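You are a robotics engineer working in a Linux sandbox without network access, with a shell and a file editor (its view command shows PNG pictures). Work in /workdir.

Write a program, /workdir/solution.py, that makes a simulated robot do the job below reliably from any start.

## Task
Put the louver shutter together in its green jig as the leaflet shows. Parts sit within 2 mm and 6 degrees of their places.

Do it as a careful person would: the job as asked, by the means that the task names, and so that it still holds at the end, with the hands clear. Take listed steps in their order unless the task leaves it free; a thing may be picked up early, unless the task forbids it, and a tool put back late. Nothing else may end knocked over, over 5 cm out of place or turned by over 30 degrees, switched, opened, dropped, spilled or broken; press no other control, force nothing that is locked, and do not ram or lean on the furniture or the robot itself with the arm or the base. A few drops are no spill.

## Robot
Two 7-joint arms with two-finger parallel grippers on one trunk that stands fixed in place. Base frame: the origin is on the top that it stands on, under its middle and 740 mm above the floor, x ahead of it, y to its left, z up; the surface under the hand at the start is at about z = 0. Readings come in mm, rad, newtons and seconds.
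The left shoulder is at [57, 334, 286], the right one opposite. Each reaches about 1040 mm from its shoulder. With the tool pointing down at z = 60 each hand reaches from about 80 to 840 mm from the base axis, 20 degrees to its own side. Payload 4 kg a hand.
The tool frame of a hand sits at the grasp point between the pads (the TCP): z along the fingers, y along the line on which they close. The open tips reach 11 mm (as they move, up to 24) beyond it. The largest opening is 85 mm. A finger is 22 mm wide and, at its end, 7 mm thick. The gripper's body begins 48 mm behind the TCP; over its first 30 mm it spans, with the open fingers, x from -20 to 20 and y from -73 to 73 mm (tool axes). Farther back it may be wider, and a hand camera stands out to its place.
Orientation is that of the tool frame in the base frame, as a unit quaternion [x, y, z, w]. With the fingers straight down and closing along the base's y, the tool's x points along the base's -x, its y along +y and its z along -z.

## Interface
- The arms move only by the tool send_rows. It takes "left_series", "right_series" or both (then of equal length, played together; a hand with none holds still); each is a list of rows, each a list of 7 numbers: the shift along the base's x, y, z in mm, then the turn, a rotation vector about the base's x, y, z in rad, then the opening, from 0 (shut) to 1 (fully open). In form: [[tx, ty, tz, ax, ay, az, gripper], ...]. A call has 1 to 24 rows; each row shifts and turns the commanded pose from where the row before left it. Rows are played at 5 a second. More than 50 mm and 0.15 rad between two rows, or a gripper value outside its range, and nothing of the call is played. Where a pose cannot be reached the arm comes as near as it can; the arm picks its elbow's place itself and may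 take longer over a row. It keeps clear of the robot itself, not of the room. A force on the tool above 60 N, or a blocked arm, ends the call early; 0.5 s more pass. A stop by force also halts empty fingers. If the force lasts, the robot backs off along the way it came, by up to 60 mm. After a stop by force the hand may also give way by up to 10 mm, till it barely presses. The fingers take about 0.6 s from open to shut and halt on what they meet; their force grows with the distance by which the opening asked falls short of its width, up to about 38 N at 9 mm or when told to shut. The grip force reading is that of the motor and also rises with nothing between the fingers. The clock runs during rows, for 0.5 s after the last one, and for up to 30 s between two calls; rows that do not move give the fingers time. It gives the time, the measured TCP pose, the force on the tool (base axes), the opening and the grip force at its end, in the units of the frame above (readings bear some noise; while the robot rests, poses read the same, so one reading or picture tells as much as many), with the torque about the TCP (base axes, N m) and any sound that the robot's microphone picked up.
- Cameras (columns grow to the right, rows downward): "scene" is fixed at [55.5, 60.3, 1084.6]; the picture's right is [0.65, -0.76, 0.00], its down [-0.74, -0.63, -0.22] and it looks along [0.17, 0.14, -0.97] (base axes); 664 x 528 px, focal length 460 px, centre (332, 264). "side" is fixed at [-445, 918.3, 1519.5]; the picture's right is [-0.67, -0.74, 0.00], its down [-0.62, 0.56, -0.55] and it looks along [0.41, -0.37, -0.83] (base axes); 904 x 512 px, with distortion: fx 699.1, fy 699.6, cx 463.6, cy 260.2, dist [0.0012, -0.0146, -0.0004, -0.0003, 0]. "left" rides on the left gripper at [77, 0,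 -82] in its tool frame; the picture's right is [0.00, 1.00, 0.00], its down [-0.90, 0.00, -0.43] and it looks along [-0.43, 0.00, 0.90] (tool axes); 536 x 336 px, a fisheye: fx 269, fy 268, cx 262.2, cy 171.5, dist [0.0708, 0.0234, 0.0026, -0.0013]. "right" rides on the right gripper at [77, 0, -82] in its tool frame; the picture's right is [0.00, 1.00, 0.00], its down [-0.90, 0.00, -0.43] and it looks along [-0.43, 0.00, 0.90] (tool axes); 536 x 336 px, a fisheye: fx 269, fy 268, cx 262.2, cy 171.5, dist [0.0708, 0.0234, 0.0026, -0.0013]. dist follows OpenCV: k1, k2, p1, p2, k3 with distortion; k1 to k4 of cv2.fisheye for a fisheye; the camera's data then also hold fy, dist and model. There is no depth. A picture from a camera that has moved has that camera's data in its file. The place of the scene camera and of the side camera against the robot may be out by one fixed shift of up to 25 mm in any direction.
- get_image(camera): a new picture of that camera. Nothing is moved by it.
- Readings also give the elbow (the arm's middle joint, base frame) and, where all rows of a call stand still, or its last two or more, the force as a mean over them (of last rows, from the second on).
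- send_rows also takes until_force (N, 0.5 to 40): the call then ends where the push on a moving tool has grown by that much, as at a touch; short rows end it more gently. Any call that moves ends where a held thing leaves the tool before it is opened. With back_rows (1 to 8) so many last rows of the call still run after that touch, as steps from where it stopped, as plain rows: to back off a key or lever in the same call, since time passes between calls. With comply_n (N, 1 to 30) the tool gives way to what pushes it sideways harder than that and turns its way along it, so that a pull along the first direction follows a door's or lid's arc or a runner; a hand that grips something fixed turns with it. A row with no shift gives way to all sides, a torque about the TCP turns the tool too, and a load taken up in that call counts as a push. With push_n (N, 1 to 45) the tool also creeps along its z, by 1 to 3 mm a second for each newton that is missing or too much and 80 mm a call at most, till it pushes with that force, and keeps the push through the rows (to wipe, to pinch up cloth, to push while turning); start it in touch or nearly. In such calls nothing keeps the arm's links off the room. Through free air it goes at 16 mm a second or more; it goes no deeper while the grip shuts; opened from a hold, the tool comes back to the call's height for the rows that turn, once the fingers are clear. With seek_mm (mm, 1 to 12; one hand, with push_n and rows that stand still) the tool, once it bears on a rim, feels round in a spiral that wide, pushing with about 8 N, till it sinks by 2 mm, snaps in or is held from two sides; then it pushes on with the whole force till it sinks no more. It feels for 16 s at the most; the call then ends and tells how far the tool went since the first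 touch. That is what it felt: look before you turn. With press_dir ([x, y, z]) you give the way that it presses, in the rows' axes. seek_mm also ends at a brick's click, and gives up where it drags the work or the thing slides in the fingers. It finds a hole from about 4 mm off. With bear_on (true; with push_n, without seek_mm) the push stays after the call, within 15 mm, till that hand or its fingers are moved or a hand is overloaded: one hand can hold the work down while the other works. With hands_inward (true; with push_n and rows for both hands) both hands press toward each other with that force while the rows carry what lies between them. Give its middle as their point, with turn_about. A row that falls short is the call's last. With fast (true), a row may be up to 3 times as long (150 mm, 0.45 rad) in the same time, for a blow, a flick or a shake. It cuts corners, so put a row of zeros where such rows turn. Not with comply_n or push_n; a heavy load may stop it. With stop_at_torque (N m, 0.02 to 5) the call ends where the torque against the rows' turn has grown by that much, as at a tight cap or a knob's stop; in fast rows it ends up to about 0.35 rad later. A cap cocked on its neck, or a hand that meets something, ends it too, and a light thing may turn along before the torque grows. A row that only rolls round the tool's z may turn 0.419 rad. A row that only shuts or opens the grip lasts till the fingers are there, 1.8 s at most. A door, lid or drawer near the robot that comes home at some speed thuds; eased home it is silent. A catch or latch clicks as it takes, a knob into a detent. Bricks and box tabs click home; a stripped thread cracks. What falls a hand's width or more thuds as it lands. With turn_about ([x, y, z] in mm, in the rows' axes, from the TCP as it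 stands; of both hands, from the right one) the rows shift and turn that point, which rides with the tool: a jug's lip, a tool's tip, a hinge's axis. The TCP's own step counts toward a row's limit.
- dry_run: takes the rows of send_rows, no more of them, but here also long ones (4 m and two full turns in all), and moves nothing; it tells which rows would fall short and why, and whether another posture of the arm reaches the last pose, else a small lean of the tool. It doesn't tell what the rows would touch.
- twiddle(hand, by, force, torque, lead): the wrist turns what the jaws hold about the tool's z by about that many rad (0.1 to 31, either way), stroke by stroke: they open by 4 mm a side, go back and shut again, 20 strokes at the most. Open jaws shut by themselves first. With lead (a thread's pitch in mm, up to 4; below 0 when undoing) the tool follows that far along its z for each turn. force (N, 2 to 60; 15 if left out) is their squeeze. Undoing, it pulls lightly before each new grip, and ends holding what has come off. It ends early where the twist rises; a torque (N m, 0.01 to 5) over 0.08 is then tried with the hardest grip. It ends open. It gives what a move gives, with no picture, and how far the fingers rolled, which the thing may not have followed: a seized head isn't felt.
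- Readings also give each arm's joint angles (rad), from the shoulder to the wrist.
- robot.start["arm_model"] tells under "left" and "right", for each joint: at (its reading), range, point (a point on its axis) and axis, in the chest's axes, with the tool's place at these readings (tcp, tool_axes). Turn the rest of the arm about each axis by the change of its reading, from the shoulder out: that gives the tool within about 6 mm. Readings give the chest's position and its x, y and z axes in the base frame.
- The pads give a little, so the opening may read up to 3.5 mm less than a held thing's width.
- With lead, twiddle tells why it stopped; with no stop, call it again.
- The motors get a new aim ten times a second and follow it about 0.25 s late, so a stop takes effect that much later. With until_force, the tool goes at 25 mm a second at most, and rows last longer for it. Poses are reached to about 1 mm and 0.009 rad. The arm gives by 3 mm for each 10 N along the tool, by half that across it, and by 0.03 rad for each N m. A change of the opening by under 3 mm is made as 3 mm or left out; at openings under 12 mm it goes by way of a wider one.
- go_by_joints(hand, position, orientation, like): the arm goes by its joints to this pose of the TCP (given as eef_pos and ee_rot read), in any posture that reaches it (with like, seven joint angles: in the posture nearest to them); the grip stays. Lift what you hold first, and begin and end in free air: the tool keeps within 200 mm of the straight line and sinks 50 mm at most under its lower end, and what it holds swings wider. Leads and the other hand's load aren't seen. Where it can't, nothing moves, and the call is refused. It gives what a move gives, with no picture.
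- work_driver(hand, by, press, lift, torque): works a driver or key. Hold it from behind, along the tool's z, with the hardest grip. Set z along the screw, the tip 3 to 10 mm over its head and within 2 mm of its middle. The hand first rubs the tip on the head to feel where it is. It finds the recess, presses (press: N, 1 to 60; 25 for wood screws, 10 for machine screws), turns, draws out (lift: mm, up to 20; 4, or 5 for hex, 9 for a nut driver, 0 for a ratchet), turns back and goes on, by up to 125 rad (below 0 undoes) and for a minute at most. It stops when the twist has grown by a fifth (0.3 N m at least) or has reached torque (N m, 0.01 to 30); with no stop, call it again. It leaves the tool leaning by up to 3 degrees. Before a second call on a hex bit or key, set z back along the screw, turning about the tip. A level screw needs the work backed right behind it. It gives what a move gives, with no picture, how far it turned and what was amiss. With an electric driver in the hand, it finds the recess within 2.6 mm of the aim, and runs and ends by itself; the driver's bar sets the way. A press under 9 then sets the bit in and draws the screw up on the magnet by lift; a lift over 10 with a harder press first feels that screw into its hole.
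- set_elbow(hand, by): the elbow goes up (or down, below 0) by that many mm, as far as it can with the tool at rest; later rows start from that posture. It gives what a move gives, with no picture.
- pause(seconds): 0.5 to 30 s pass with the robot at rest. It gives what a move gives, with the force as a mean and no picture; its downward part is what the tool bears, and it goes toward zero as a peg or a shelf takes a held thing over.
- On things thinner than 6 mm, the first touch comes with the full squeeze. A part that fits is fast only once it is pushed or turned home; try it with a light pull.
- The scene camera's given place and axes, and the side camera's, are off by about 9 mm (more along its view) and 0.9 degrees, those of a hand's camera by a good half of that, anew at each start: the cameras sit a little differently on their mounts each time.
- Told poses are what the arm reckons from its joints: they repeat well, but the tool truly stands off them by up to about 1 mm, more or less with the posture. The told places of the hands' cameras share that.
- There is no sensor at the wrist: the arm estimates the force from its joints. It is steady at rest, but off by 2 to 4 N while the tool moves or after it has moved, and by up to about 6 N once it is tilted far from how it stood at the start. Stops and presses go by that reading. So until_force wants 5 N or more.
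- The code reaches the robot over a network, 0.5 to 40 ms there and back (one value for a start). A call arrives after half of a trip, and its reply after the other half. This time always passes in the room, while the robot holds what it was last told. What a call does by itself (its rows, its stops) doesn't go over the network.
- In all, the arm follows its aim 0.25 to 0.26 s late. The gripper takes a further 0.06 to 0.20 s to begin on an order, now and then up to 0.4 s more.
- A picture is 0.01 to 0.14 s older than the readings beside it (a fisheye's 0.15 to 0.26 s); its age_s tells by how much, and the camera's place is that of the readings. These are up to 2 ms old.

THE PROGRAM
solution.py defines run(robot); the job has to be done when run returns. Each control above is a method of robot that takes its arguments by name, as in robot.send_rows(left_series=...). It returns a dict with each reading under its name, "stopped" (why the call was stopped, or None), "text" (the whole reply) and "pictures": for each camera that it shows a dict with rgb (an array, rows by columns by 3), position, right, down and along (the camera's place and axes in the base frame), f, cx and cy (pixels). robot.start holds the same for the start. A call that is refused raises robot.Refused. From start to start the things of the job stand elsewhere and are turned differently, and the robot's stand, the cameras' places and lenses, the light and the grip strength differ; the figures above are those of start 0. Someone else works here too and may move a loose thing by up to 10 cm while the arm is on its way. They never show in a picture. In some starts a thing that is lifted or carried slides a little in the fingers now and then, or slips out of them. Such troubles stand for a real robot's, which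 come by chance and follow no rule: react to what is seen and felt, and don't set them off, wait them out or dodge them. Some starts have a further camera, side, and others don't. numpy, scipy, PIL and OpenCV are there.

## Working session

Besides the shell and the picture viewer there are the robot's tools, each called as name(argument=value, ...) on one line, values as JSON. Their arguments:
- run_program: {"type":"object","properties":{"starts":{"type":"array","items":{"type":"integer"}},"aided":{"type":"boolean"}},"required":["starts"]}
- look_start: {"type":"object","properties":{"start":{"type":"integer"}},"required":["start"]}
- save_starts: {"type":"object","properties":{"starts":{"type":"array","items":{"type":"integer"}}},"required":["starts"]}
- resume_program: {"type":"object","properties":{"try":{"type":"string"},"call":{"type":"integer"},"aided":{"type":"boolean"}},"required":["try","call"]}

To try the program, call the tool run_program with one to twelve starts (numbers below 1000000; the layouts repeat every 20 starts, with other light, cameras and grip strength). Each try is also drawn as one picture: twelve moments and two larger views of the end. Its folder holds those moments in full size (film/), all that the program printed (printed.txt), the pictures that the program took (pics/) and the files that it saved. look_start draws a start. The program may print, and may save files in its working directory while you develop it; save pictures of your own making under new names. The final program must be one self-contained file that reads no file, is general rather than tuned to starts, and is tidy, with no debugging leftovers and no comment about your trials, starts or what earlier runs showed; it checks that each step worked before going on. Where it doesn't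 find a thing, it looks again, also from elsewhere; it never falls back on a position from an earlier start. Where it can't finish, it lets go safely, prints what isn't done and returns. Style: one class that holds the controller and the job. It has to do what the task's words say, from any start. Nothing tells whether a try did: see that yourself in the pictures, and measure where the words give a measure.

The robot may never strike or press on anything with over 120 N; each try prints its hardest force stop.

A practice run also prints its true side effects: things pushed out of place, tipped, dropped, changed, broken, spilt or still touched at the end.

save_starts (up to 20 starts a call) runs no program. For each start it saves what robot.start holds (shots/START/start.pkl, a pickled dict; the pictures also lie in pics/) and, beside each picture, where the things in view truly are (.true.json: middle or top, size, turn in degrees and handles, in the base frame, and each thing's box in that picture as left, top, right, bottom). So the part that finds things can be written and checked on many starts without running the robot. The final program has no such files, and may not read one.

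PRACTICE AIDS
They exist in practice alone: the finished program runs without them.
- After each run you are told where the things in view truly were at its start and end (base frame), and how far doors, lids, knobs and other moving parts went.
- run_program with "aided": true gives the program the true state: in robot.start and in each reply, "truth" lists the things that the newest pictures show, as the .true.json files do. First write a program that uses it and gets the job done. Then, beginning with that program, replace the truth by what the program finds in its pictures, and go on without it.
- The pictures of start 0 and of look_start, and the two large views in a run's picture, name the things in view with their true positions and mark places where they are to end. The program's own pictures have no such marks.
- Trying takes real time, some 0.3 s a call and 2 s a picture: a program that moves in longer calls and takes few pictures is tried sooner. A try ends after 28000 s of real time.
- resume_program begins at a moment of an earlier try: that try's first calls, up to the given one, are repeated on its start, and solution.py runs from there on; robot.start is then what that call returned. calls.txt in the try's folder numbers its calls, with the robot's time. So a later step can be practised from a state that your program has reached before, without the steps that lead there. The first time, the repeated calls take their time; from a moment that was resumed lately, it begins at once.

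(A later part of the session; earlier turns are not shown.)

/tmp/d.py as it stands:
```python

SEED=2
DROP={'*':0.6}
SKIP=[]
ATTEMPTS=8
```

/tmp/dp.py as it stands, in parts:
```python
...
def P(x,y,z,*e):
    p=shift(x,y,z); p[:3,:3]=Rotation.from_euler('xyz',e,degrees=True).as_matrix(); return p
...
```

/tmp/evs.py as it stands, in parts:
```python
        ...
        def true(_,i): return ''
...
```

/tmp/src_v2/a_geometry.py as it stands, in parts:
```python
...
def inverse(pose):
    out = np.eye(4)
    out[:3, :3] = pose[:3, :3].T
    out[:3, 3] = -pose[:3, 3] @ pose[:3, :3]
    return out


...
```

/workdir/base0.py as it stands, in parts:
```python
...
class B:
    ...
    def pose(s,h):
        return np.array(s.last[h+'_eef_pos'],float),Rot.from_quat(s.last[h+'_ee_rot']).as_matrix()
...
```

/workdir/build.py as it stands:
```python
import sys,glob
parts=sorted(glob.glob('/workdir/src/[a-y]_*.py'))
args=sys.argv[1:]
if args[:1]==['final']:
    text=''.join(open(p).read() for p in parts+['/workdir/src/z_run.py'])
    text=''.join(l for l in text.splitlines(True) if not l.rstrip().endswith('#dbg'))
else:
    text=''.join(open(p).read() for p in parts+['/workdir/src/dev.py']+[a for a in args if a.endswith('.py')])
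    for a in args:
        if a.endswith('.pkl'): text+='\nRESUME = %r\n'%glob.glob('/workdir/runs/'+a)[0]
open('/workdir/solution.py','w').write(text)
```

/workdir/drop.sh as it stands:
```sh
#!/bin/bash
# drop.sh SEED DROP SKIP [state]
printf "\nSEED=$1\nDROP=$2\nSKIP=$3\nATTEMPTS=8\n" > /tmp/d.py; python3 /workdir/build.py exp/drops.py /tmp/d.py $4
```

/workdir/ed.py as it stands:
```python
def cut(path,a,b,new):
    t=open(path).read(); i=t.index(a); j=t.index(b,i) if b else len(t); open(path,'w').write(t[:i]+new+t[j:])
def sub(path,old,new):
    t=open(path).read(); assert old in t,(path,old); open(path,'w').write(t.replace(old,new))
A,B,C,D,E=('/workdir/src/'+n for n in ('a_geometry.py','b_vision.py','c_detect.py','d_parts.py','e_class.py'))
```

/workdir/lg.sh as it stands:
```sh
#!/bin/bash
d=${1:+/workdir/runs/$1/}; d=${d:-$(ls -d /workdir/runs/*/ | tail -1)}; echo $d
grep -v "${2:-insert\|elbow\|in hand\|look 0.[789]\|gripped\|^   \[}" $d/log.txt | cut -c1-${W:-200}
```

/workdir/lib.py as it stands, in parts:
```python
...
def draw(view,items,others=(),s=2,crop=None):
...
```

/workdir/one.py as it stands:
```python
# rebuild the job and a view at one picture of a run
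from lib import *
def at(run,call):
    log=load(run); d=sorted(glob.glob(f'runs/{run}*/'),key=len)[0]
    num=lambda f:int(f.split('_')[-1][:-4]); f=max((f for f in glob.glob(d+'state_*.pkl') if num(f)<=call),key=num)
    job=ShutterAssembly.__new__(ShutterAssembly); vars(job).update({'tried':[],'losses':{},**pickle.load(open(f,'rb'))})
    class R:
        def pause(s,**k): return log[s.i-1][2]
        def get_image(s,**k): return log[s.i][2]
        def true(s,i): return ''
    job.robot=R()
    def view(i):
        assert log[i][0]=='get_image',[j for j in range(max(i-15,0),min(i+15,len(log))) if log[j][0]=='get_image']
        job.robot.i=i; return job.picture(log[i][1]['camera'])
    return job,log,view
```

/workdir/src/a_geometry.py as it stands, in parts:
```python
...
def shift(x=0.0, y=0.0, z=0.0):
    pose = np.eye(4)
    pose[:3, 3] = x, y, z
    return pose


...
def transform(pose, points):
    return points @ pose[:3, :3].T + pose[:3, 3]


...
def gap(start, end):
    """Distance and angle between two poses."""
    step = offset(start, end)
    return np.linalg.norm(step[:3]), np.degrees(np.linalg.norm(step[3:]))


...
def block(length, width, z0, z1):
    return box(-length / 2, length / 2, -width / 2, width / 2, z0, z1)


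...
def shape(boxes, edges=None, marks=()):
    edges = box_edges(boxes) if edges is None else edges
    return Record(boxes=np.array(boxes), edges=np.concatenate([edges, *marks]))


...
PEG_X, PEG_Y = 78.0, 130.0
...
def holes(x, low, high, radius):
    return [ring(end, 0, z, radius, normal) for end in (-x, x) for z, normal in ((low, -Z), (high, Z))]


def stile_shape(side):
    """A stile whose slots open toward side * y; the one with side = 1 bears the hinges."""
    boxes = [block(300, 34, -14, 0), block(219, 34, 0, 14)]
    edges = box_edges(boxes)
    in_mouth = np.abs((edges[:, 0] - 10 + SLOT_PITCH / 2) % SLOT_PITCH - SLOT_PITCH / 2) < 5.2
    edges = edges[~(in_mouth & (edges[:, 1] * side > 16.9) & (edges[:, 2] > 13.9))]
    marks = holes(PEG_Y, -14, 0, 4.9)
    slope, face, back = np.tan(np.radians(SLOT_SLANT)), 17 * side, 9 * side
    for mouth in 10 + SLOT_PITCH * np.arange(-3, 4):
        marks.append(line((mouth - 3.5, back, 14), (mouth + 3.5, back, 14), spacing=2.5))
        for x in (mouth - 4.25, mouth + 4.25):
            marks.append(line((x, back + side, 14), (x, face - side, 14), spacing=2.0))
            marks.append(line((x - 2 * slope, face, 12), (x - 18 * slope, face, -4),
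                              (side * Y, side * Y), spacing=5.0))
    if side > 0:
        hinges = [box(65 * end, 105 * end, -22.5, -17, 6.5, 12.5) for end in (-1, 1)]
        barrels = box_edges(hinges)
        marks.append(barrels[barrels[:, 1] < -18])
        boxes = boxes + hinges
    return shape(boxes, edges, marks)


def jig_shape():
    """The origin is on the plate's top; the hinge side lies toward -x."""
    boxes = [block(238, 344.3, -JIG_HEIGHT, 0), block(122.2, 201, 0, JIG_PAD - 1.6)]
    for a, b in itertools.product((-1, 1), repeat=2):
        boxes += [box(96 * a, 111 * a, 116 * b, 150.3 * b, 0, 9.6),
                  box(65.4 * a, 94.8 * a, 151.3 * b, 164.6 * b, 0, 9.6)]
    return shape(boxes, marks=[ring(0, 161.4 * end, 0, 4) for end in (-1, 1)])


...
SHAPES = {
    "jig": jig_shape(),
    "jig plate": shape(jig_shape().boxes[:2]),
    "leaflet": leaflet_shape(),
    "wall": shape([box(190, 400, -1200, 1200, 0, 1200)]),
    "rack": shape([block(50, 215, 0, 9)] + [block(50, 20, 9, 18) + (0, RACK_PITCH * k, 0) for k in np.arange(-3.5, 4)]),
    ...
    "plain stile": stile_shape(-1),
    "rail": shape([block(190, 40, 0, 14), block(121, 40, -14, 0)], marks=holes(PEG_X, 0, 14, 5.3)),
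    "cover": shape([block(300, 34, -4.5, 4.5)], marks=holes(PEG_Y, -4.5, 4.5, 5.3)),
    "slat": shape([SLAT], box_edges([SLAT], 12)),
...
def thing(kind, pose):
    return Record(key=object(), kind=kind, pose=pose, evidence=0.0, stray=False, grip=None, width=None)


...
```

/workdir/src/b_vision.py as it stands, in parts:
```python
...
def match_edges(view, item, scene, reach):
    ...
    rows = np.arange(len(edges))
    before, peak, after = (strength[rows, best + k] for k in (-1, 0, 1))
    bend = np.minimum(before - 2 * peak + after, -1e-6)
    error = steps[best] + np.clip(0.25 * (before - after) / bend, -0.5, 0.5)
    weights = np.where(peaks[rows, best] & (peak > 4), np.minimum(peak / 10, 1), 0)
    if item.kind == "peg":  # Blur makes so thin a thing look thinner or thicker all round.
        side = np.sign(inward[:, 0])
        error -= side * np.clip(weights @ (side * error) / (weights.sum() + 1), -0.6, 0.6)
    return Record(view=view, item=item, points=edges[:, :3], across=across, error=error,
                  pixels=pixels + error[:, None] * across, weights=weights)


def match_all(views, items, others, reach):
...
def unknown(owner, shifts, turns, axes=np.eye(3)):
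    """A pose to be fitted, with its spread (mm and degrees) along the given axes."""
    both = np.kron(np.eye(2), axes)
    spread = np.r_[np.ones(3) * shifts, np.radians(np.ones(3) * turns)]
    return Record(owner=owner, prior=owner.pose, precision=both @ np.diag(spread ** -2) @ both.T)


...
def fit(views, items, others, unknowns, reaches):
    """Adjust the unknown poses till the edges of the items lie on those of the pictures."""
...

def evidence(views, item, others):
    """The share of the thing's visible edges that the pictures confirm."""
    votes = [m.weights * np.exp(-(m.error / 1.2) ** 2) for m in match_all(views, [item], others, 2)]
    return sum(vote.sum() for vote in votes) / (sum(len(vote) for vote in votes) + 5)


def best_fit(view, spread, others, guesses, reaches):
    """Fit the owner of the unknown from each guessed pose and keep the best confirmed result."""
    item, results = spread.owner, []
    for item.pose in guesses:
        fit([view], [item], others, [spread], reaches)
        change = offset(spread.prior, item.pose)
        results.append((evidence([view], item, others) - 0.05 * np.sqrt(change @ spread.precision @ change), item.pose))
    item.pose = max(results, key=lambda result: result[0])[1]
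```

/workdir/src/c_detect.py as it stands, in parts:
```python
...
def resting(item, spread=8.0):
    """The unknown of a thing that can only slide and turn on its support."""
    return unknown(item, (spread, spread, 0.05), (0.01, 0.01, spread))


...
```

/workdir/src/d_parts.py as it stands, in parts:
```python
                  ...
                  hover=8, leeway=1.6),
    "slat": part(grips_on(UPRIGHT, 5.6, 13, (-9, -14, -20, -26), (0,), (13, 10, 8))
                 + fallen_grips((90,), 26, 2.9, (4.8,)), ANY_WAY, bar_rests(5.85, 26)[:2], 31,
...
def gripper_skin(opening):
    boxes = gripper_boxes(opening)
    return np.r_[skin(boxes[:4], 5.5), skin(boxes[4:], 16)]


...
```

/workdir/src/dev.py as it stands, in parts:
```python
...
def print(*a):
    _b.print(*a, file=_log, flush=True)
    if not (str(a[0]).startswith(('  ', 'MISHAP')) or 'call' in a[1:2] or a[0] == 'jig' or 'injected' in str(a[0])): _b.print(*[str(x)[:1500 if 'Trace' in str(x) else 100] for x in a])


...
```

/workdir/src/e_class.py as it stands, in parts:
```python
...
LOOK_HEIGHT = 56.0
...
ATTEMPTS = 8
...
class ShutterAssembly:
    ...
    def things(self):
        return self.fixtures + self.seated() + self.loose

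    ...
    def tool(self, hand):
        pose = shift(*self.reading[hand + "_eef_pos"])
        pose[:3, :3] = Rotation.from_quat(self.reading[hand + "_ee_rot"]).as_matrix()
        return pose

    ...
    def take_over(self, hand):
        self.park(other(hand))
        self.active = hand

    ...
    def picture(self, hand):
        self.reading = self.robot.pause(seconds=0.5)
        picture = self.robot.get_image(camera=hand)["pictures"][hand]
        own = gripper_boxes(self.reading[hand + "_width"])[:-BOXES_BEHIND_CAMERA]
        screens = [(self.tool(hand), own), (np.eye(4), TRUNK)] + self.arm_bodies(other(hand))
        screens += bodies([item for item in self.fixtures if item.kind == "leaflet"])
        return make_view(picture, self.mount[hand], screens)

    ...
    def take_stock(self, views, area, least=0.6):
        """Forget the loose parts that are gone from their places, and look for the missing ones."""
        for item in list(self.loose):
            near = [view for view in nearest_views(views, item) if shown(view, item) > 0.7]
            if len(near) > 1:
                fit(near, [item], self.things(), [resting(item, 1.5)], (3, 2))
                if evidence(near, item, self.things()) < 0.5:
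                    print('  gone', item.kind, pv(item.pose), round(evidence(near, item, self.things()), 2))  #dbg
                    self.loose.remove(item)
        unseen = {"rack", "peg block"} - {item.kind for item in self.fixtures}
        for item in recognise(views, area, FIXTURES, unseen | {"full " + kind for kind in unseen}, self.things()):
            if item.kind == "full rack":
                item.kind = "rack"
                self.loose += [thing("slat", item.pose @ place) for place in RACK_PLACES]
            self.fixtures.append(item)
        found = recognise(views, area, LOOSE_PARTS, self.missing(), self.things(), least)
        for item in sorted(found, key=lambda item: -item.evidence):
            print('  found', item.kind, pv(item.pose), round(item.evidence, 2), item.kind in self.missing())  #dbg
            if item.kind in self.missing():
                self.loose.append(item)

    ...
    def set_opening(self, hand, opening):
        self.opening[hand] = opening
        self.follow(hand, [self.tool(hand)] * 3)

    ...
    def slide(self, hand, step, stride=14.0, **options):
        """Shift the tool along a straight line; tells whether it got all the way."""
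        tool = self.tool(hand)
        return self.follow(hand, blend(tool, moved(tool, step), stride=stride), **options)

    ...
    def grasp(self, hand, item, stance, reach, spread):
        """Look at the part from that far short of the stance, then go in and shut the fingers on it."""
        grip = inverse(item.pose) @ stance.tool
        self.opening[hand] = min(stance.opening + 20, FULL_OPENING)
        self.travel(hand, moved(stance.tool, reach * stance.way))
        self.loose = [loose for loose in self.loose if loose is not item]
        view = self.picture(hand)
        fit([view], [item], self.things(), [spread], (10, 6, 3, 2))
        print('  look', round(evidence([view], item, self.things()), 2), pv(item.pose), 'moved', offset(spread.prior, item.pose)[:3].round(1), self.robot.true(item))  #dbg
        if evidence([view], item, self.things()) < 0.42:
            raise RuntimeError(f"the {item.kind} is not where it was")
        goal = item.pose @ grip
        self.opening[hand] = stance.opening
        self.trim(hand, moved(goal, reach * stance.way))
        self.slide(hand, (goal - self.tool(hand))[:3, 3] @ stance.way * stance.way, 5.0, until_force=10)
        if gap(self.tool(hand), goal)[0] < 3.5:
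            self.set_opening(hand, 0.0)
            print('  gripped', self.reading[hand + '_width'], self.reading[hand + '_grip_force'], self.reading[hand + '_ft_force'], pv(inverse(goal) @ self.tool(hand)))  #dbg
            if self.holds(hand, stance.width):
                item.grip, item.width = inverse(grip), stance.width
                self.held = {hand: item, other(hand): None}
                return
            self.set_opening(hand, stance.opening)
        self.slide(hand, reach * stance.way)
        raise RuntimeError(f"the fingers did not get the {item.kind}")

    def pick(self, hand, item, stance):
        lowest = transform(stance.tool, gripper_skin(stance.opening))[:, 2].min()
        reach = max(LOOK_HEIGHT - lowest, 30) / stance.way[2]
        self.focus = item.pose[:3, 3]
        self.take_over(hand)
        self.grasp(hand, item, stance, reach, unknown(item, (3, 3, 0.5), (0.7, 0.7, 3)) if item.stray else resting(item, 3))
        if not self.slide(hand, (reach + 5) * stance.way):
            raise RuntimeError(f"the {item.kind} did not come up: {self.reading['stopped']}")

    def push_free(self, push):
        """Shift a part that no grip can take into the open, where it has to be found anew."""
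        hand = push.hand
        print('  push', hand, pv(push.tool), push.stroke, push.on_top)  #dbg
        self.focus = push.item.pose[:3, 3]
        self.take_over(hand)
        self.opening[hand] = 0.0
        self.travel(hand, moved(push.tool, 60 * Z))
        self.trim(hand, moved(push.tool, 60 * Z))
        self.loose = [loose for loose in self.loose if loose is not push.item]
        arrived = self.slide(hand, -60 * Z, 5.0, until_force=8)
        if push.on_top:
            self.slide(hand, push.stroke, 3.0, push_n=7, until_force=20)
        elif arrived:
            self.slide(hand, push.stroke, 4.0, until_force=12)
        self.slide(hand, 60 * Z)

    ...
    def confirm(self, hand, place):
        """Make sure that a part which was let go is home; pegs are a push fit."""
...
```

```bash
cd /workdir; cp -r src /tmp/src_v5; python3 - <<'EOF'
from ed import *
sub(D,"(-9, -14, -20, -26)","(-14, -20, -26)")
sub(B,"return Record(view=view, item=item, points=edges[:, :3], across=across, error=error,","return Record(view=view, item=item, points=edges[:, :3], tangents=edges[:, 3:6], across=across, error=error,")
cut(B,"def evidence(","def best_fit",'''def votes(match):
    return match.weights * np.exp(-(match.error / 1.2) ** 2)


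def evidence(views, item, others):
    """The share of the thing's visible edges that the pictures confirm."""
    cast = [votes(match) for match in match_all(views, [item], others, 2)]
    return sum(vote.sum() for vote in cast) / (sum(len(vote) for vote in cast) + 5)


def cross_evidence(view, item, others):
    """The same for the edges that tell where a bar is along its length; a half where there are none."""
    cast = [votes(match)[np.abs(match.tangents[:, 0]) < 0.9] for match in match_all([view], [item], others, 2)]
    return (sum(vote.sum() for vote in cast) + 3) / (sum(len(vote) for vote in cast) + 6)


''')
sub(E,'''        if not self.slide(hand, (reach + 5) * stance.way):''','''        if item.kind != "peg":  #dbg
            view, out = self.picture(hand), []  #dbg
            for step in (-80, -58, -40, -29, -20, -10, 10, 20, 29, 40, 58, 80, 0):  #dbg
                item.pose = self.tool(hand) @ item.grip @ shift(step)  #dbg
                fit([view], [item], self.things(), [unknown(item, (2, 2, 1), 1)], (8, 4, 2))  #dbg
                out.append(cross_evidence(view, item, self.things()))  #dbg
            print('  cross', item.kind, '%.2f' % out[-1], '%.2f' % evidence([view], item, self.things()), np.round(out[:-1], 2).tolist(), self.robot.true(item))  #dbg
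        if not self.slide(hand, (reach + 5) * stance.way):''')
sub(E,"                    self.loose.remove(item)\n","                    self.loose = [loose for loose in self.loose if loose is not item]\n")
EOF
./drop.sh 7 "{'*':0.5}" "[]"
```

```text
(no output)
```

run_program(starts=[40,45], aided=true)

```text
start 40: the program ran to its end; ended at 1518 s after 915 calls; force stops 0; side effects: none; picture: runs/034_start40/film.png
truly, at the start (base frame, mm): hinge stile middle [205.0, 453.0, 14.0], turned 174.0 degrees; plain stile middle [285.0, 532.0, 14.0], turned 177.0 degrees; shutter rail middle [339.0, -200.0, 14.0], turned 176.0 degrees; cover strip middle [277.0, 590.0, 5.0], turned 0.0 degrees; shutter rail middle [520.0, -81.0, 14.0], turned -79.0 degrees; cover strip middle [320.0, 653.0, 5.0], turned 0.0 degrees; corner peg middle [336.0, -14.0, 19.0], turned 83.0 degrees; corner peg middle [262.0, 12.0, 19.0], turned 154.0 degrees; corner peg middle [366.0, -59.0, 19.0], turned 104.0 degrees; corner peg middle [349.0, 18.0, 19.0], turned -73.0 degrees; louver slat middle [202.0, -26.0, 22.0], turned -90.0 degrees; louver slat middle [202.0, -54.0, 22.0], turned -90.0 degrees; louver slat middle [202.0, -82.0, 22.0], turned -90.0 degrees; louver slat middle [202.0, -110.0, 22.0], turned -90.0 degrees; louver slat middle [202.0, -138.0, 22.0], turned -90.0 degrees; louver slat middle [202.0, -166.0, 22.0], turned -90.0 degrees
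truly, at the end (base frame, mm): hinge stile middle [156.0, 220.0, 26.0], turned -90.0 degrees; plain stile middle [315.0, 220.0, 26.0], turned -90.0 degrees; shutter rail middle [236.0, 90.0, 26.0], turned -90.0 degrees; cover strip middle [315.0, 221.0, 45.0], turned -90.0 degrees; shutter rail middle [237.0, 350.0, 26.0], turned 90.0 degrees; cover strip middle [159.0, 220.0, 45.0], turned -90.0 degrees; corner peg middle [315.0, 350.0, 34.0], turned 123.0 degrees; corner peg middle [159.0, 350.0, 34.0], turned 57.0 degrees; corner peg middle [315.0, 90.0, 34.0], turned 101.0 degrees; corner peg middle [159.0, 89.0, 34.0], turned -56.0 degrees; louver slat middle [238.0, 306.0, 28.0], turned -90.0 degrees; louver slat middle [237.0, 277.0, 28.0], turned 90.0 degrees; louver slat middle [238.0, 248.0, 28.0], turned -90.0 degrees; louver slat middle [237.0, 219.0, 28.0], turned -90.0 degrees; louver slat middle [237.0, 190.0, 28.0], turned -90.0 degrees; louver slat middle [237.0, 161.0, 28.0], turned 90.0 degrees
slat 2: the slat had to be pushed free
calls 915 real 837 cpu 179 robot t 1518.2

start 45: the program ran to its end; ended at 2394 s after 1340 calls; force stops 0; side effects: none; picture: runs/034_start45/film.png
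truly, at the start (base frame, mm): hinge stile middle [325.0, 349.0, 14.0], turned 174.0 degrees; plain stile middle [344.0, 426.0, 14.0], turned 177.0 degrees; shutter rail middle [276.0, -367.0, 14.0], turned -101.0 degrees; cover strip middle [348.0, 532.0, 5.0], turned -16.0 degrees; shutter rail middle [580.0, -275.0, 14.0], turned -158.0 degrees; cover strip middle [295.0, 646.0, 5.0], turned -175.0 degrees; corner peg middle [459.0, -106.0, 19.0], turned 66.0 degrees; corner peg middle [298.0, -95.0, 19.0], turned 28.0 degrees; corner peg middle [414.0, 16.0, 19.0], turned 29.0 degrees; corner peg middle [464.0, 245.0, 19.0], turned -88.0 degrees; louver slat middle [252.0, -126.0, 22.0], turned -90.0 degrees; louver slat middle [252.0, -154.0, 22.0], turned -90.0 degrees; louver slat middle [252.0, -182.0, 22.0], turned -90.0 degrees; louver slat middle [252.0, -210.0, 22.0], turned -90.0 degrees; louver slat middle [252.0, -238.0, 22.0], turned -90.0 degrees; louver slat middle [252.0, -266.0, 22.0], turned -90.0 degrees
truly, at the end (base frame, mm): hinge stile middle [206.0, 120.0, 26.0], turned -90.0 degrees; plain stile middle [365.0, 120.0, 26.0], turned -90.0 degrees; shutter rail middle [288.0, -10.0, 26.0], turned -90.0 degrees; cover strip middle [366.0, 120.0, 45.0], turned -90.0 degrees; shutter rail middle [287.0, 250.0, 26.0], turned -90.0 degrees; cover strip middle [209.0, 120.0, 45.0], turned 90.0 degrees; corner peg middle [365.0, 249.0, 34.0], turned 124.0 degrees; corner peg middle [365.0, -10.0, 34.0], turned 33.0 degrees; corner peg middle [209.0, -10.0, 34.0], turned -56.0 degrees; corner peg middle [209.0, 250.0, 34.0], turned -32.0 degrees; louver slat middle [286.0, 206.0, 28.0], turned 90.0 degrees; louver slat middle [288.0, 177.0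, 28.0], turned 90.0 degrees; louver slat middle [288.0, 148.0, 28.0], turned -90.0 degrees; louver slat middle [286.0, 119.0, 28.0], turned -90.0 degrees; louver slat middle [287.0, 90.0, 28.0], turned -90.0 degrees; louver slat middle [287.0, 61.0, 28.0], turned 90.0 degrees
peg 4: the peg is not where it was
slat 1: the slat had to be pushed free
slat 1: the slat had to be pushed free
calls 1340 real 1280 cpu 350 robot t 2393.9
```

```bash
cd /workdir; grep -h "cross" runs/034_*/log.txt | cut -c1-150; grep -h "centred" runs/034_*/log.txt | cut -c1-150
```

```text
  cross hinge stile 0.79 0.86 [0.27, 0.59, 0.43, 0.57, 0.33, 0.41, 0.32, 0.25, 0.43, 0.25, 0.28, 0.17] true-est [-0.4  0.3 -0.4] tilt 0
  cross hinge stile 0.90 0.92 [0.24, 0.63, 0.46, 0.72, 0.38, 0.44, 0.37, 0.3, 0.5, 0.29, 0.46, 0.17] true-est [-0.5  0.5 -0.4] tilt 0
  cross hinge stile 0.87 0.90 [0.19, 0.88, 0.48, 0.75, 0.38, 0.44, 0.35, 0.3, 0.45, 0.27, 0.42, 0.18] true-est [-0.1  0.9 -0.7] tilt 0
  cross plain stile 0.91 0.94 [0.27, 0.62, 0.44, 0.66, 0.37, 0.43, 0.34, 0.29, 0.48, 0.29, 0.3, 0.2] true-est [ 0.   0.1 -0.7] tilt 0
  cross plain stile 0.89 0.92 [0.28, 0.51, 0.43, 0.65, 0.38, 0.44, 0.31, 0.17, 0.45, 0.28, 0.3, 0.19] true-est [-0.1 -0.1 -0.7] tilt 0
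  cross rail 0.78 0.83 [0.1, 0.1, 0.1, 0.09, 0.23, 0.27, 0.23, 0.1, 0.09, 0.06, 0.06, 0.1] true-est [-1.2 -0.7 -0.4] tilt 0
  cross rail 0.70 0.84 [0.2, 0.1, 0.1, 0.19, 0.3, 0.23, 0.1, 0.11, 0.1, 0.06, 0.1, 0.12] true-est [-0.6 -0.3 -0.5] tilt 0
  cross slat 0.90 0.87 [0.54, 0.13, 0.32, 0.3, 0.41, 0.59, 0.38, 0.05, 0.18, 0.18, 0.19, 0.73] true-est [0.9 0.2 0.8] tilt 91
  cross slat 0.83 0.80 [0.43, 0.18, 0.28, 0.29, 0.25, 0.48, 0.4, 0.05, 0.17, 0.18, 0.18, 0.82] true-est [ 0.3  0.4 -0.7] tilt 89
  cross slat 0.69 0.75 [0.43, 0.24, 0.17, 0.17, 0.17, 0.69, 0.17, 0.17, 0.23, 0.17, 0.17, 0.17] true-est [0.5 0.8 1. ] tilt 0
  cross slat 0.85 0.82 [0.45, 0.19, 0.29, 0.28, 0.34, 0.42, 0.37, 0.05, 0.18, 0.18, 0.18, 0.7] true-est [ 0.2  0.5 -1.1] tilt 89
  cross slat 0.78 0.75 [0.78, 0.12, 0.28, 0.28, 0.23, 0.47, 0.34, 0.05, 0.18, 0.18, 0.18, 0.75] true-est [0.5 0.1 0.6] tilt 89
  cross slat 0.79 0.77 [0.81, 0.17, 0.27, 0.29, 0.24, 0.43, 0.39, 0.05, 0.17, 0.17, 0.18, 0.78] true-est [0.8 0.7 0.3] tilt 89
  cross slat 0.86 0.81 [0.82, 0.29, 0.3, 0.3, 0.23, 0.53, 0.34, 0.05, 0.17, 0.17, 0.17, 0.8] true-est [ 0.7 -0.1  0.9] tilt 91
  cross slat 0.81 0.80 [0.17, 0.1, 0.07, 0.06, 0.06, 0.12, 0.43, 0.13, 0.11, 0.14, 0.57, 0.47] true-est [-1.5  1.2  0.8] tilt 180
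  cross slat 0.70 0.67 [0.78, 0.25, 0.28, 0.23, 0.22, 0.33, 0.35, 0.05, 0.17, 0.17, 0.18, 0.69] 
  cross cover 0.49 0.82 [0.09, 0.09, 0.08, 0.13, 0.12, 0.11, 0.29, 0.27, 0.5, 0.5, 0.5, 0.5] true-est [1.3 0.2 0.2] tilt 0
  cross cover 0.40 0.80 [0.09, 0.09, 0.08, 0.13, 0.11, 0.12, 0.3, 0.27, 0.5, 0.5, 0.5, 0.5] true-est [ 1.3 -0.3  0.1] tilt 0
  cross cover 0.78 0.84 [0.08, 0.08, 0.1, 0.14, 0.2, 0.14, 0.11, 0.16, 0.39, 0.19, 0.5, 0.5] true-est [ 0.4 -0.1 -0.1] tilt 0
  cross cover 0.66 0.83 [0.09, 0.08, 0.08, 0.13, 0.14, 0.12, 0.39, 0.23, 0.3, 0.11, 0.11, 0.11] true-est [ 0.3 -0.2  0.2] tilt 0
  cross hinge stile 0.82 0.88 [0.28, 0.82, 0.5, 0.69, 0.45, 0.45, 0.51, 0.32, 0.49, 0.28, 0.42, 0.15] true-est [ 0.1 -1.5 -0.6] tilt 0
  cross hinge stile 0.80 0.87 [0.27, 0.75, 0.43, 0.66, 0.37, 0.5, 0.29, 0.3, 0.43, 0.24, 0.26, 0.2] true-est [ 0.1 -1.7 -0.8] tilt 0
  cross plain stile 0.86 0.91 [0.27, 0.63, 0.44, 0.67, 0.38, 0.43, 0.38, 0.24, 0.43, 0.24, 0.3, 0.17] true-est [-0.1 -0.2 -0.6] tilt 0
  cross plain stile 0.90 0.93 [0.3, 0.53, 0.45, 0.69, 0.38, 0.43, 0.44, 0.16, 0.42, 0.23, 0.26, 0.16] true-est [ 0.6 -0.4 -0.4] tilt 0
  cross rail 0.81 0.88 [0.1, 0.1, 0.19, 0.19, 0.32, 0.14, 0.14, 0.1, 0.1, 0.07, 0.07, 0.07] true-est [ 0.7  0.2 -0.3] tilt 0
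  cross rail 0.66 0.85 [0.1, 0.1, 0.19, 0.19, 0.32, 0.14, 0.12, 0.09, 0.11, 0.06, 0.07, 0.08] true-est [ 0.9  0.  -0.1] tilt 0
  cross rail 0.89 0.90 [0.1, 0.1, 0.08, 0.1, 0.1, 0.15, 0.11, 0.11, 0.1, 0.09, 0.1, 0.12] true-est [ 0.7 -1.2 -0.3] tilt 0
  cross slat 0.60 0.60 [0.66, 0.18, 0.22, 0.23, 0.3, 0.21, 0.14, 0.05, 0.07, 0.2, 0.21, 0.63] true-est [0.4 1.5 0.3] tilt 89
  cross slat 0.56 0.62 [0.17, 0.05, 0.05, 0.05, 0.05, 0.05, 0.49, 0.35, 0.26, 0.45, 0.45, 0.45] true-est [-2.2  0.4  0.6] tilt 180
  cross slat 0.90 0.85 [0.48, 0.48, 0.41, 0.38, 0.36, 0.1, 0.15, 0.1, 0.06, 0.05, 0.17, 0.17] true-est [ 1.2  0.4 -1.4] tilt 0
  cross slat 0.86 0.83 [0.76, 0.21, 0.28, 0.23, 0.27, 0.52, 0.38, 0.06, 0.17, 0.17, 0.18, 0.58] true-est [0.4 0.5 0.5] tilt 90
  cross slat 0.91 0.88 [0.55, 0.52, 0.37, 0.37, 0.31, 0.4, 0.12, 0.06, 0.06, 0.1, 0.1, 0.17] true-est [ 1.3  1.3 -0.9] tilt 1
  cross slat 0.79 0.71 [0.48, 0.46, 0.39, 0.39, 0.44, 0.3, 0.18, 0.09, 0.1, 0.07, 0.17, 0.17] true-est [ 1.3  0.6 -1.3] tilt 0
  cross slat 0.86 0.83 [0.77, 0.23, 0.27, 0.23, 0.23, 0.49, 0.4, 0.06, 0.17, 0.18, 0.19, 0.59] true-est [0.7 1.  0.8] tilt 90
  cross slat 0.84 0.82 [0.78, 0.24, 0.29, 0.23, 0.23, 0.51, 0.37, 0.06, 0.17, 0.18, 0.2, 0.62] true-est [0.5 0.7 0.6] tilt 89
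  cross slat 0.82 0.79 [0.76, 0.22, 0.26, 0.23, 0.23, 0.45, 0.4, 0.06, 0.17, 0.17, 0.17, 0.53] true-est [ 0.5 -0.3  0.4] tilt 90
  cross slat 0.69 0.68 [0.78, 0.43, 0.52, 0.06, 0.05, 0.18, 0.21, 0.29, 0.21, 0.21, 0.27, 0.53] true-est [-0.7 -0.8  0.5] tilt 91
  cross slat 0.71 0.69 [0.48, 0.35, 0.26, 0.22, 0.27, 0.21, 0.23, 0.05, 0.06, 0.47, 0.36, 0.65] true-est [0.  1.1 0.7] tilt 90
  cross slat 0.68 0.70 [0.18, 0.17, 0.05, 0.05, 0.05, 0.15, 0.5, 0.22, 0.19, 0.55, 0.38, 0.34] true-est [-0.5  0.5  1.3] tilt 180
  cross slat 0.73 0.67 [0.78, 0.19, 0.17, 0.17, 0.08, 0.37, 0.47, 0.23, 0.22, 0.2, 0.25, 0.47] 
  cross slat 0.65 0.60 [0.78, 0.27, 0.68, 0.27, 0.05, 0.2, 0.26, 0.24, 0.26, 0.27, 0.17, 0.78] 
  cross cover 0.49 0.82 [0.43, 0.5, 0.5, 0.5, 0.27, 0.31, 0.13, 0.13, 0.13, 0.09, 0.09, 0.11] true-est [-0.2 -0.8  0.4] tilt 0
  cross cover 0.47 0.81 [0.1, 0.09, 0.08, 0.13, 0.15, 0.12, 0.31, 0.27, 0.5, 0.5, 0.5, 0.5] true-est [-0.6  0.8  0.4] tilt 0
  cross cover 0.47 0.82 [0.09, 0.09, 0.08, 0.13, 0.13, 0.12, 0.28, 0.27, 0.5, 0.5, 0.5, 0.33] true-est [-0.6 -0.   0.2] tilt 0
  cross cover 0.71 0.82 [0.08, 0.09, 0.09, 0.12, 0.11, 0.07, 0.31, 0.21, 0.33, 0.5, 0.5, 0.5] true-est [-0.6  0.2  0.3] tilt 0
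  centred [-0.5 -0.6] [-0.3  0.7] [0. 0.] [0.0, 0.5, 4.6]
  centred [0.1 1.1] [0.3 0. ] [0. 0.] [0.8, -3.2, 3.5]
  centred [0.3 0.4] [0.3 0.4] [-0.1 -0.1] [-1.3, 0.5, 5.5]
  centred [-0.6 -0.1] [-0.5 -0.1] [ 0.5 -0.2] [-6.0, -1.1, 2.4]
  centred [0.2 1.6] [ 0.1 -0. ] [ 1.1 -0.9] [-3.2, -0.8, 3.4]
  centred [1.6 1.1] [-0.4  0. ] [-0.9 -0.9] [-3.5, -0.7, 3.3]
  centred [-0.1  0.1] [-0.1  0.1] [0. 0.] [-0.3, -1.4, 2.6]
  centred [ 0.1 -0.1] [ 0.1 -0.1] [0. 0.] [2.7, 1.1, 6.5]
  centred [0.7 0.4] [0.  0.3] [-0.2 -0.2] [-3.2, -1.5, 3.2]
  centred [ 0.1 -0.1] [ 0.1 -0.1] [-0.2 -0.4] [-1.7, 1.2, 5.0]
  centred [-0.7  0.3] [-0.4  0.3] [ 0.5 -0.7] [4.0, -1.3, 4.0]
  centred [0.5 0.8] [ 0.2 -0.2] [-0.3 -0.9] [2.3, -2.6, 5.2]
```

```bash
cd /workdir; for r in 034_start40 034_start45; do W=170 ./lg.sh $r "insert\|elbow\|in hand\|look 0.[789]\|gripped\|^   \[\|cross\|centred\|found\|confirm 0.[6789]\|stray\|flat\|MISHAP\|press\|seen" | grep -A4 -B1 "pushed free\|push \|not where"; done
```

```text
  adopted true-est [0.6 0.1 0.3] tilt 0
  push left (219.4 21.3 30.6 | 180.0 0.0 15.1) [-15.44795344  -4.16662136  -0.        ] True
slat 2: the slat had to be pushed free
  adopted true-est [0.  0.1 0.3] tilt 0
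slat 2 call 502 right cost 18.7 0.7 grip (-49.2 24.0 -0.0 | 90.0 -0.0 -14.0) 36 MEET (410.0 -280.0 85.0 | 150.9 -19.1 -5.3)(5.9 -0.0 -26.3 | -0.0 -14.0 0.0) cpu 1.1
slat 3 call 551 left cost 0.1 0.1 grip (5.9 0.0 26.3 | 180.0 14.0 -0.0) 15.6  cpu 0.1
slat 4 call 587 left cost 0.1 0.1 grip (5.9 0.0 26.3 | 180.0 14.0 -0.0) 15.6  cpu 0.1
  look 0.3 (228.9 -58.7 4.9 | 178.0 90.0 -66.3) moved [1.4 0.8 0. ] true-est [-8.1 -7.6 -5.1] tilt 121
peg 4: the peg is not where it was
  adopted true-est [ 0.3 -0.8 -0.1] tilt 121
peg 4 call 443 right cost 4.2 0.7 grip (-14.0 8.1 -32.6 | -0.0 30.0 -30.0) 19.7  cpu 9.6
  INJECT peg (375.5 -4.9 89.0 | 180.0 0.0 90.0)
peg 4: the right hand did not get through: injected slip
--
  adopted true-est [-0.   0.7 -0.9] tilt 180
  push left (262.0 -68.9 30.6 | 180.0 0.0 -75.0) [-53.12462588 -14.23987753  -0.        ] True
slat 1: the slat had to be pushed free
  adopted true-est [-0.1  0.1 -0.5] tilt 180
slat 1 call 570 left cost 26.3 7.6 grip (-60.8 24.0 0.0 | -90.0 -0.0 -166.0) 36 MEET (410.0 -280.0 85.0 | 31.8 -9.7 -51.8)(8.3 -0.0 26.6 | 180.0 20.0 -0.0) cpu 0.9
  INJECT slat (349.9 -50.1 81.3 | 35.9 -4.8 -26.1)
slat 1: the right hand did not get through: injected slip
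  adopted true-est [-0.8  0.1 -1.3] tilt 0
  push left (354.9 -70.3 30.6 | -180.0 0.0 -180.0) [1.59999999e+01 1.45468917e-03 0.00000000e+00] True
slat 1: the slat had to be pushed free
  adopted true-est [-0.3  0.1 -1.3] tilt 0
slat 1 call 679 right cost 20.7 0.8 grip (55.0 22.0 0.0 | 90.0 0.0 -0.0) 36 MEET (410.0 -140.0 130.0 | 119.2 7.3 -42.3)(-5.9 -0.0 -26.3 | 0.0 -14.0 180.0) cpu 0.8
slat 2 call 727 left cost 0.1 0.1 grip (5.9 0.0 26.3 | 180.0 14.0 -0.0) 15.6  cpu 0.1
  INJECT slat (255.6 -129.2 82.8 | 3.1 -0.3 0.2)
```

```bash
cd /workdir; grep -n "cover" runs/034_start40/log.txt | grep call | cut -c1-150; cat > /tmp/pc.py <<'EOF'
exec(open('/tmp/dp.py').read().split('def dbg')[0])
from one import at
run=sys.argv[1]; c0=int(sys.argv[2]); g=P(*map(float,sys.argv[3:9]))
job,log,view=at(run,c0)
calls=[i for i in range(c0,min(c0+40,len(log))) if log[i][0]=='get_image'][:3]; print(calls)
ims=[]
for i in calls:
    v=view(i); hand=log[i][1]['camera']; it=thing('cover',job.tool(hand)@inverse(g))
    others=[t for t in job.things() if t.kind!='cover']
    if i==calls[0]: it=min((t for t in job.loose if t.kind=='cover'),key=lambda t:gap(t.pose,it.pose)[0])
    fit([v],[it],others,[unknown(it,(2,2,1),1)],(8,4,2))
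    ims.append(draw(v,[it],others,3)[:,500:1100]); print(evidence([v],it,others),cross_evidence(v,it,others))
cv2.imwrite('/tmp/a.png',np.hstack(ims))
EOF
```

```text
244:cover 1 call 774 left cost 0.8 0.1 grip (59.8 -0.0 22.5 | 180.0 12.0 -0.0) 44  cpu 0.2
251:MISHAP at call 786 left (334.9 590.0 84.3 | -179.9 12.0 -0.1) {'cover'}
254:cover 1 call 799 left cost 2.5 0.1 grip (59.8 0.0 22.5 | 180.0 12.0 -0.0) 44  cpu 0.2
268:cover 2 call 845 left cost 1.9 0.1 grip (89.8 -0.0 22.5 | 180.0 12.0 -0.0) 44  cpu 0.2
274:MISHAP at call 853 left (408.7 652.5 85.8 | 179.8 11.6 -0.4) {'cover'}
277:cover 2 call 866 left cost 3.4 0.1 grip (64.4 0.0 23.2 | 180.0 24.0 -0.0) 44  cpu 0.2
```

```bash
cd /workdir; python3 /tmp/pc.py 034_start40 799 59.8 0 22.5 180 12 0
```

```text
[799, 803, 811]
0.9190055412863215 0.884515796552121
0.08267962460339762 0.26836973381728313
0.7957359591591093 0.3837373037711471
```

View /tmp/a.png

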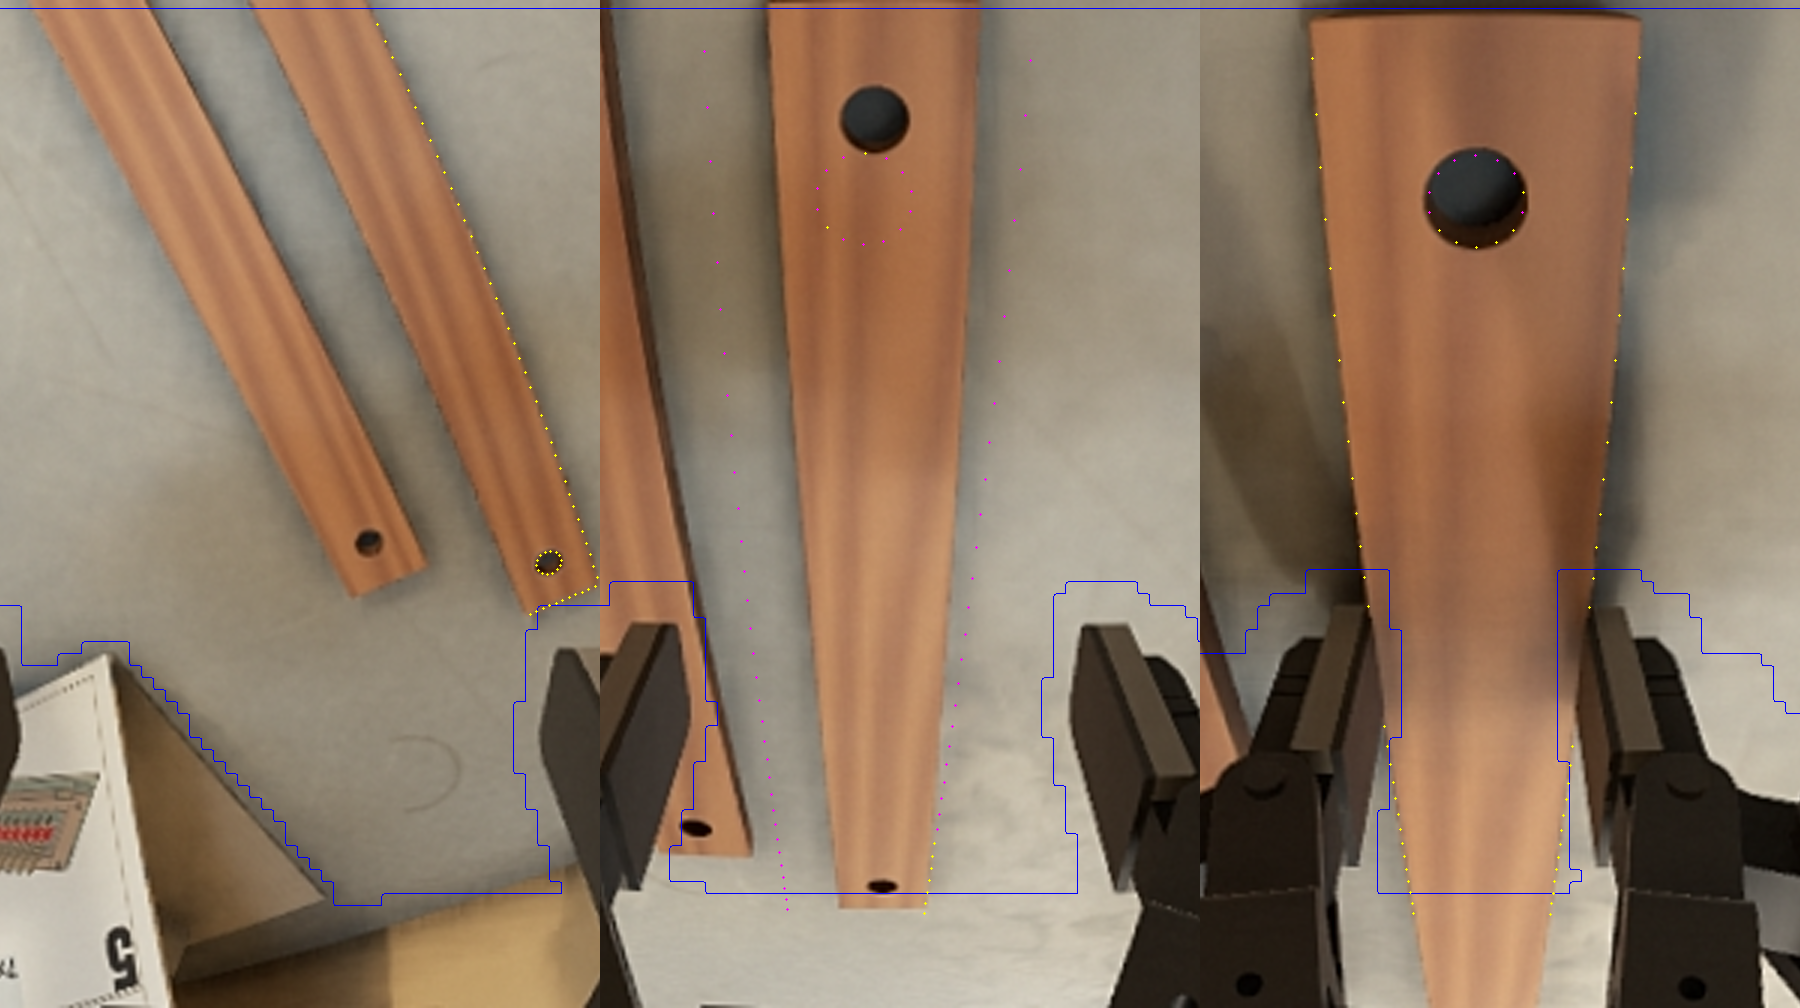

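```bash
cd /workdir; cat > /tmp/hr.py <<'EOF'
exec(open('/tmp/dp.py').read().split('def dbg')[0])
from one import at
import re, lib
cases=[]
for run in ('034_start40','034_start45'):
    for l in open(f'runs/{run}/log.txt'):
        m=re.match(r'(cover|rail) \d call (\d+) .* grip \((.*?)\)',l)
        if not m: continue
        kind,c0=m[1],int(m[2]); g=P(*map(float,m[3].replace('|','').split()))
        job,log,view=at(run,c0)
        i=[i for i in range(c0+1,c0+40) if log[i][0]=='get_image'][1]
        v=view(i); hand=log[i][1]['camera']; pose=job.tool(hand)@inverse(g)
        others=[t for t in job.things() if t.kind!=kind]; out=[]
        for r in (4.9,5.1,5.3,5.5,5.6,5.7,5.8,5.9,6.0,6.2):
            SHAPES['cover']=shape([block(300, 34, -4.5, 4.5)], marks=holes(PEG_Y, -4.5, 4.5, r))
            SHAPES['rail']=shape([block(190, 40, 0, 14), block(121, 40, -14, 0)], marks=holes(PEG_X, 0, 14, r))
            it=thing(kind,pose); fit([v],[it],others,[unknown(it,(2,2,1),1)],(8,4,2)); out.append(cross_evidence(v,it,others))
        print(run,kind,c0,np.round(out,2))
EOF
python3 /tmp/hr.py
```

```text
034_start40 rail 241 [0.73 0.75 0.78 0.81 0.79 0.78 0.75 0.72 0.69 0.67]
034_start40 rail 274 [0.43 0.53 0.7  0.79 0.75 0.69 0.56 0.48 0.48 0.46]
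034_start40 cover 774 [0.47 0.48 0.49 0.54 0.66 0.76 0.81 0.78 0.69 0.48]
034_start40 cover 799 [0.46 0.47 0.38 0.55 0.68 0.77 0.8  0.77 0.69 0.48]
034_start40 cover 845 [0.69 0.72 0.78 0.85 0.88 0.91 0.92 0.91 0.88 0.81]
034_start40 cover 866 [0.63 0.63 0.66 0.73 0.78 0.81 0.83 0.83 0.8  0.72]
034_start45 rail 166 [0.6  0.69 0.81 0.88 0.85 0.8  0.75 0.69 0.64 0.58]
034_start45 rail 194 [0.58 0.67 0.66 0.81 0.8  0.79 0.73 0.68 0.63 0.57]
034_start45 rail 231 [0.78 0.83 0.89 0.93 0.93 0.91 0.88 0.84 0.81 0.77]
034_start45 cover 1197 [0.47 0.48 0.49 0.61 0.73 0.8  0.8  0.73 0.6  0.47]
034_start45 cover 1248 [0.55 0.49 0.48 0.6  0.72 0.79 0.8  0.74 0.63 0.46]
034_start45 cover 1271 [0.52 0.48 0.47 0.57 0.7  0.78 0.81 0.76 0.65 0.46]
034_start45 cover 1295 [0.64 0.66 0.71 0.8  0.84 0.86 0.87 0.86 0.82 0.74]
```

```bash
cd /workdir; python3 - <<'EOF'
from ed import *
sub(A,"holes(PEG_X, 0, 14, 5.3)","holes(PEG_X, 0, 14, 5.5)")
sub(A,"holes(PEG_Y, -4.5, 4.5, 5.3)","holes(PEG_Y, -4.5, 4.5, 5.8)")
cut(E,"    def pick(self","    def push_free",'''    def shifted_lengthwise(self, hand):
        """Whether the bar that was just gripped has been moved since the last look."""
        item, view = self.held[hand], self.picture(hand)
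        item.pose = self.tool(hand) @ item.grip
        fit([view], [item], self.things(), [unknown(item, (2, 2, 1), 1)], (8, 4, 2))
        print('  cross', item.kind, round(cross_evidence(view, item, self.things()), 2), self.robot.true(item))  #dbg
        return cross_evidence(view, item, self.things()) < 0.45

    def pick(self, hand, item, stance):
        lowest = transform(stance.tool, gripper_skin(stance.opening))[:, 2].min()
        reach = max(LOOK_HEIGHT - lowest, 30) / stance.way[2]
        spread = unknown(item, (3, 3, 0.5), (0.7, 0.7, 3)) if item.stray else resting(item, 3)
        self.focus = item.pose[:3, 3]
        self.take_over(hand)
        self.grasp(hand, item, stance, reach, spread)
        if item.kind != "peg" and len(self.tried) < ATTEMPTS / 2 and self.shifted_lengthwise(hand):
            self.set_opening(hand, stance.opening)
            self.held[hand] = None
            self.slide(hand, reach * stance.way)
            raise RuntimeError(f"the {item.kind} was moved as the hand came down")
        if not self.slide(hand, (reach + 5) * stance.way):
            raise RuntimeError(f"the {item.kind} did not come up: {self.reading['stopped']}")

''')
EOF
cat > /tmp/hs.py <<'EOF'
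exec(open('/tmp/dp.py').read().split('def dbg')[0])
from one import at
import re, lib, inspect
src=open('src/a_geometry.py').read(); fn=src[src.index('def stile_shape'):src.index('def jig_shape')]
for run in ('034_start40','034_start45'):
    for l in open(f'runs/{run}/log.txt'):
        m=re.match(r'(hinge stile|plain stile) call (\d+) .* grip \((.*?)\)',l)
        if not m: continue
        kind,c0=m[1],int(m[2]); g=P(*map(float,m[3].replace('|','').split()))
        job,log,view=at(run,c0)
        i=[i for i in range(c0+1,c0+40) if log[i][0]=='get_image'][1]
        v=view(i); hand=log[i][1]['camera']; pose=job.tool(hand)@inverse(g)
        others=[t for t in job.things() if t.kind!=kind]; out=[]
        for r in (4.6,4.75,4.9,5.05,5.2,5.35,5.5):
            exec(fn.replace('4.9',str(r))); SHAPES[kind]=stile_shape(1 if 'hinge' in kind else -1)
            it=thing(kind,pose); fit([v],[it],others,[unknown(it,(2,2,1),1)],(8,4,2)); out.append(cross_evidence(v,it,others))
        print(run,kind,c0,np.round(out,3))
EOF
python3 /tmp/hs.py
```

```text
034_start40 hinge stile 61 [0.79 0.79 0.79 0.79 0.79 0.79 0.79]
034_start40 hinge stile 77 [0.9 0.9 0.9 0.9 0.9 0.9 0.9]
034_start40 hinge stile 113 [0.87 0.87 0.87 0.87 0.87 0.87 0.87]
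034_start40 plain stile 147 [0.91 0.91 0.91 0.91 0.91 0.91 0.91]
034_start40 plain stile 172 [0.89 0.89 0.89 0.89 0.89 0.89 0.89]
034_start45 hinge stile 60 [0.82 0.82 0.82 0.82 0.82 0.82 0.82]
034_start45 hinge stile 84 [0.8 0.8 0.8 0.8 0.8 0.8 0.8]
034_start45 plain stile 115 [0.86 0.86 0.86 0.86 0.86 0.86 0.86]
034_start45 plain stile 142 [0.9 0.9 0.9 0.9 0.9 0.9 0.9]
```

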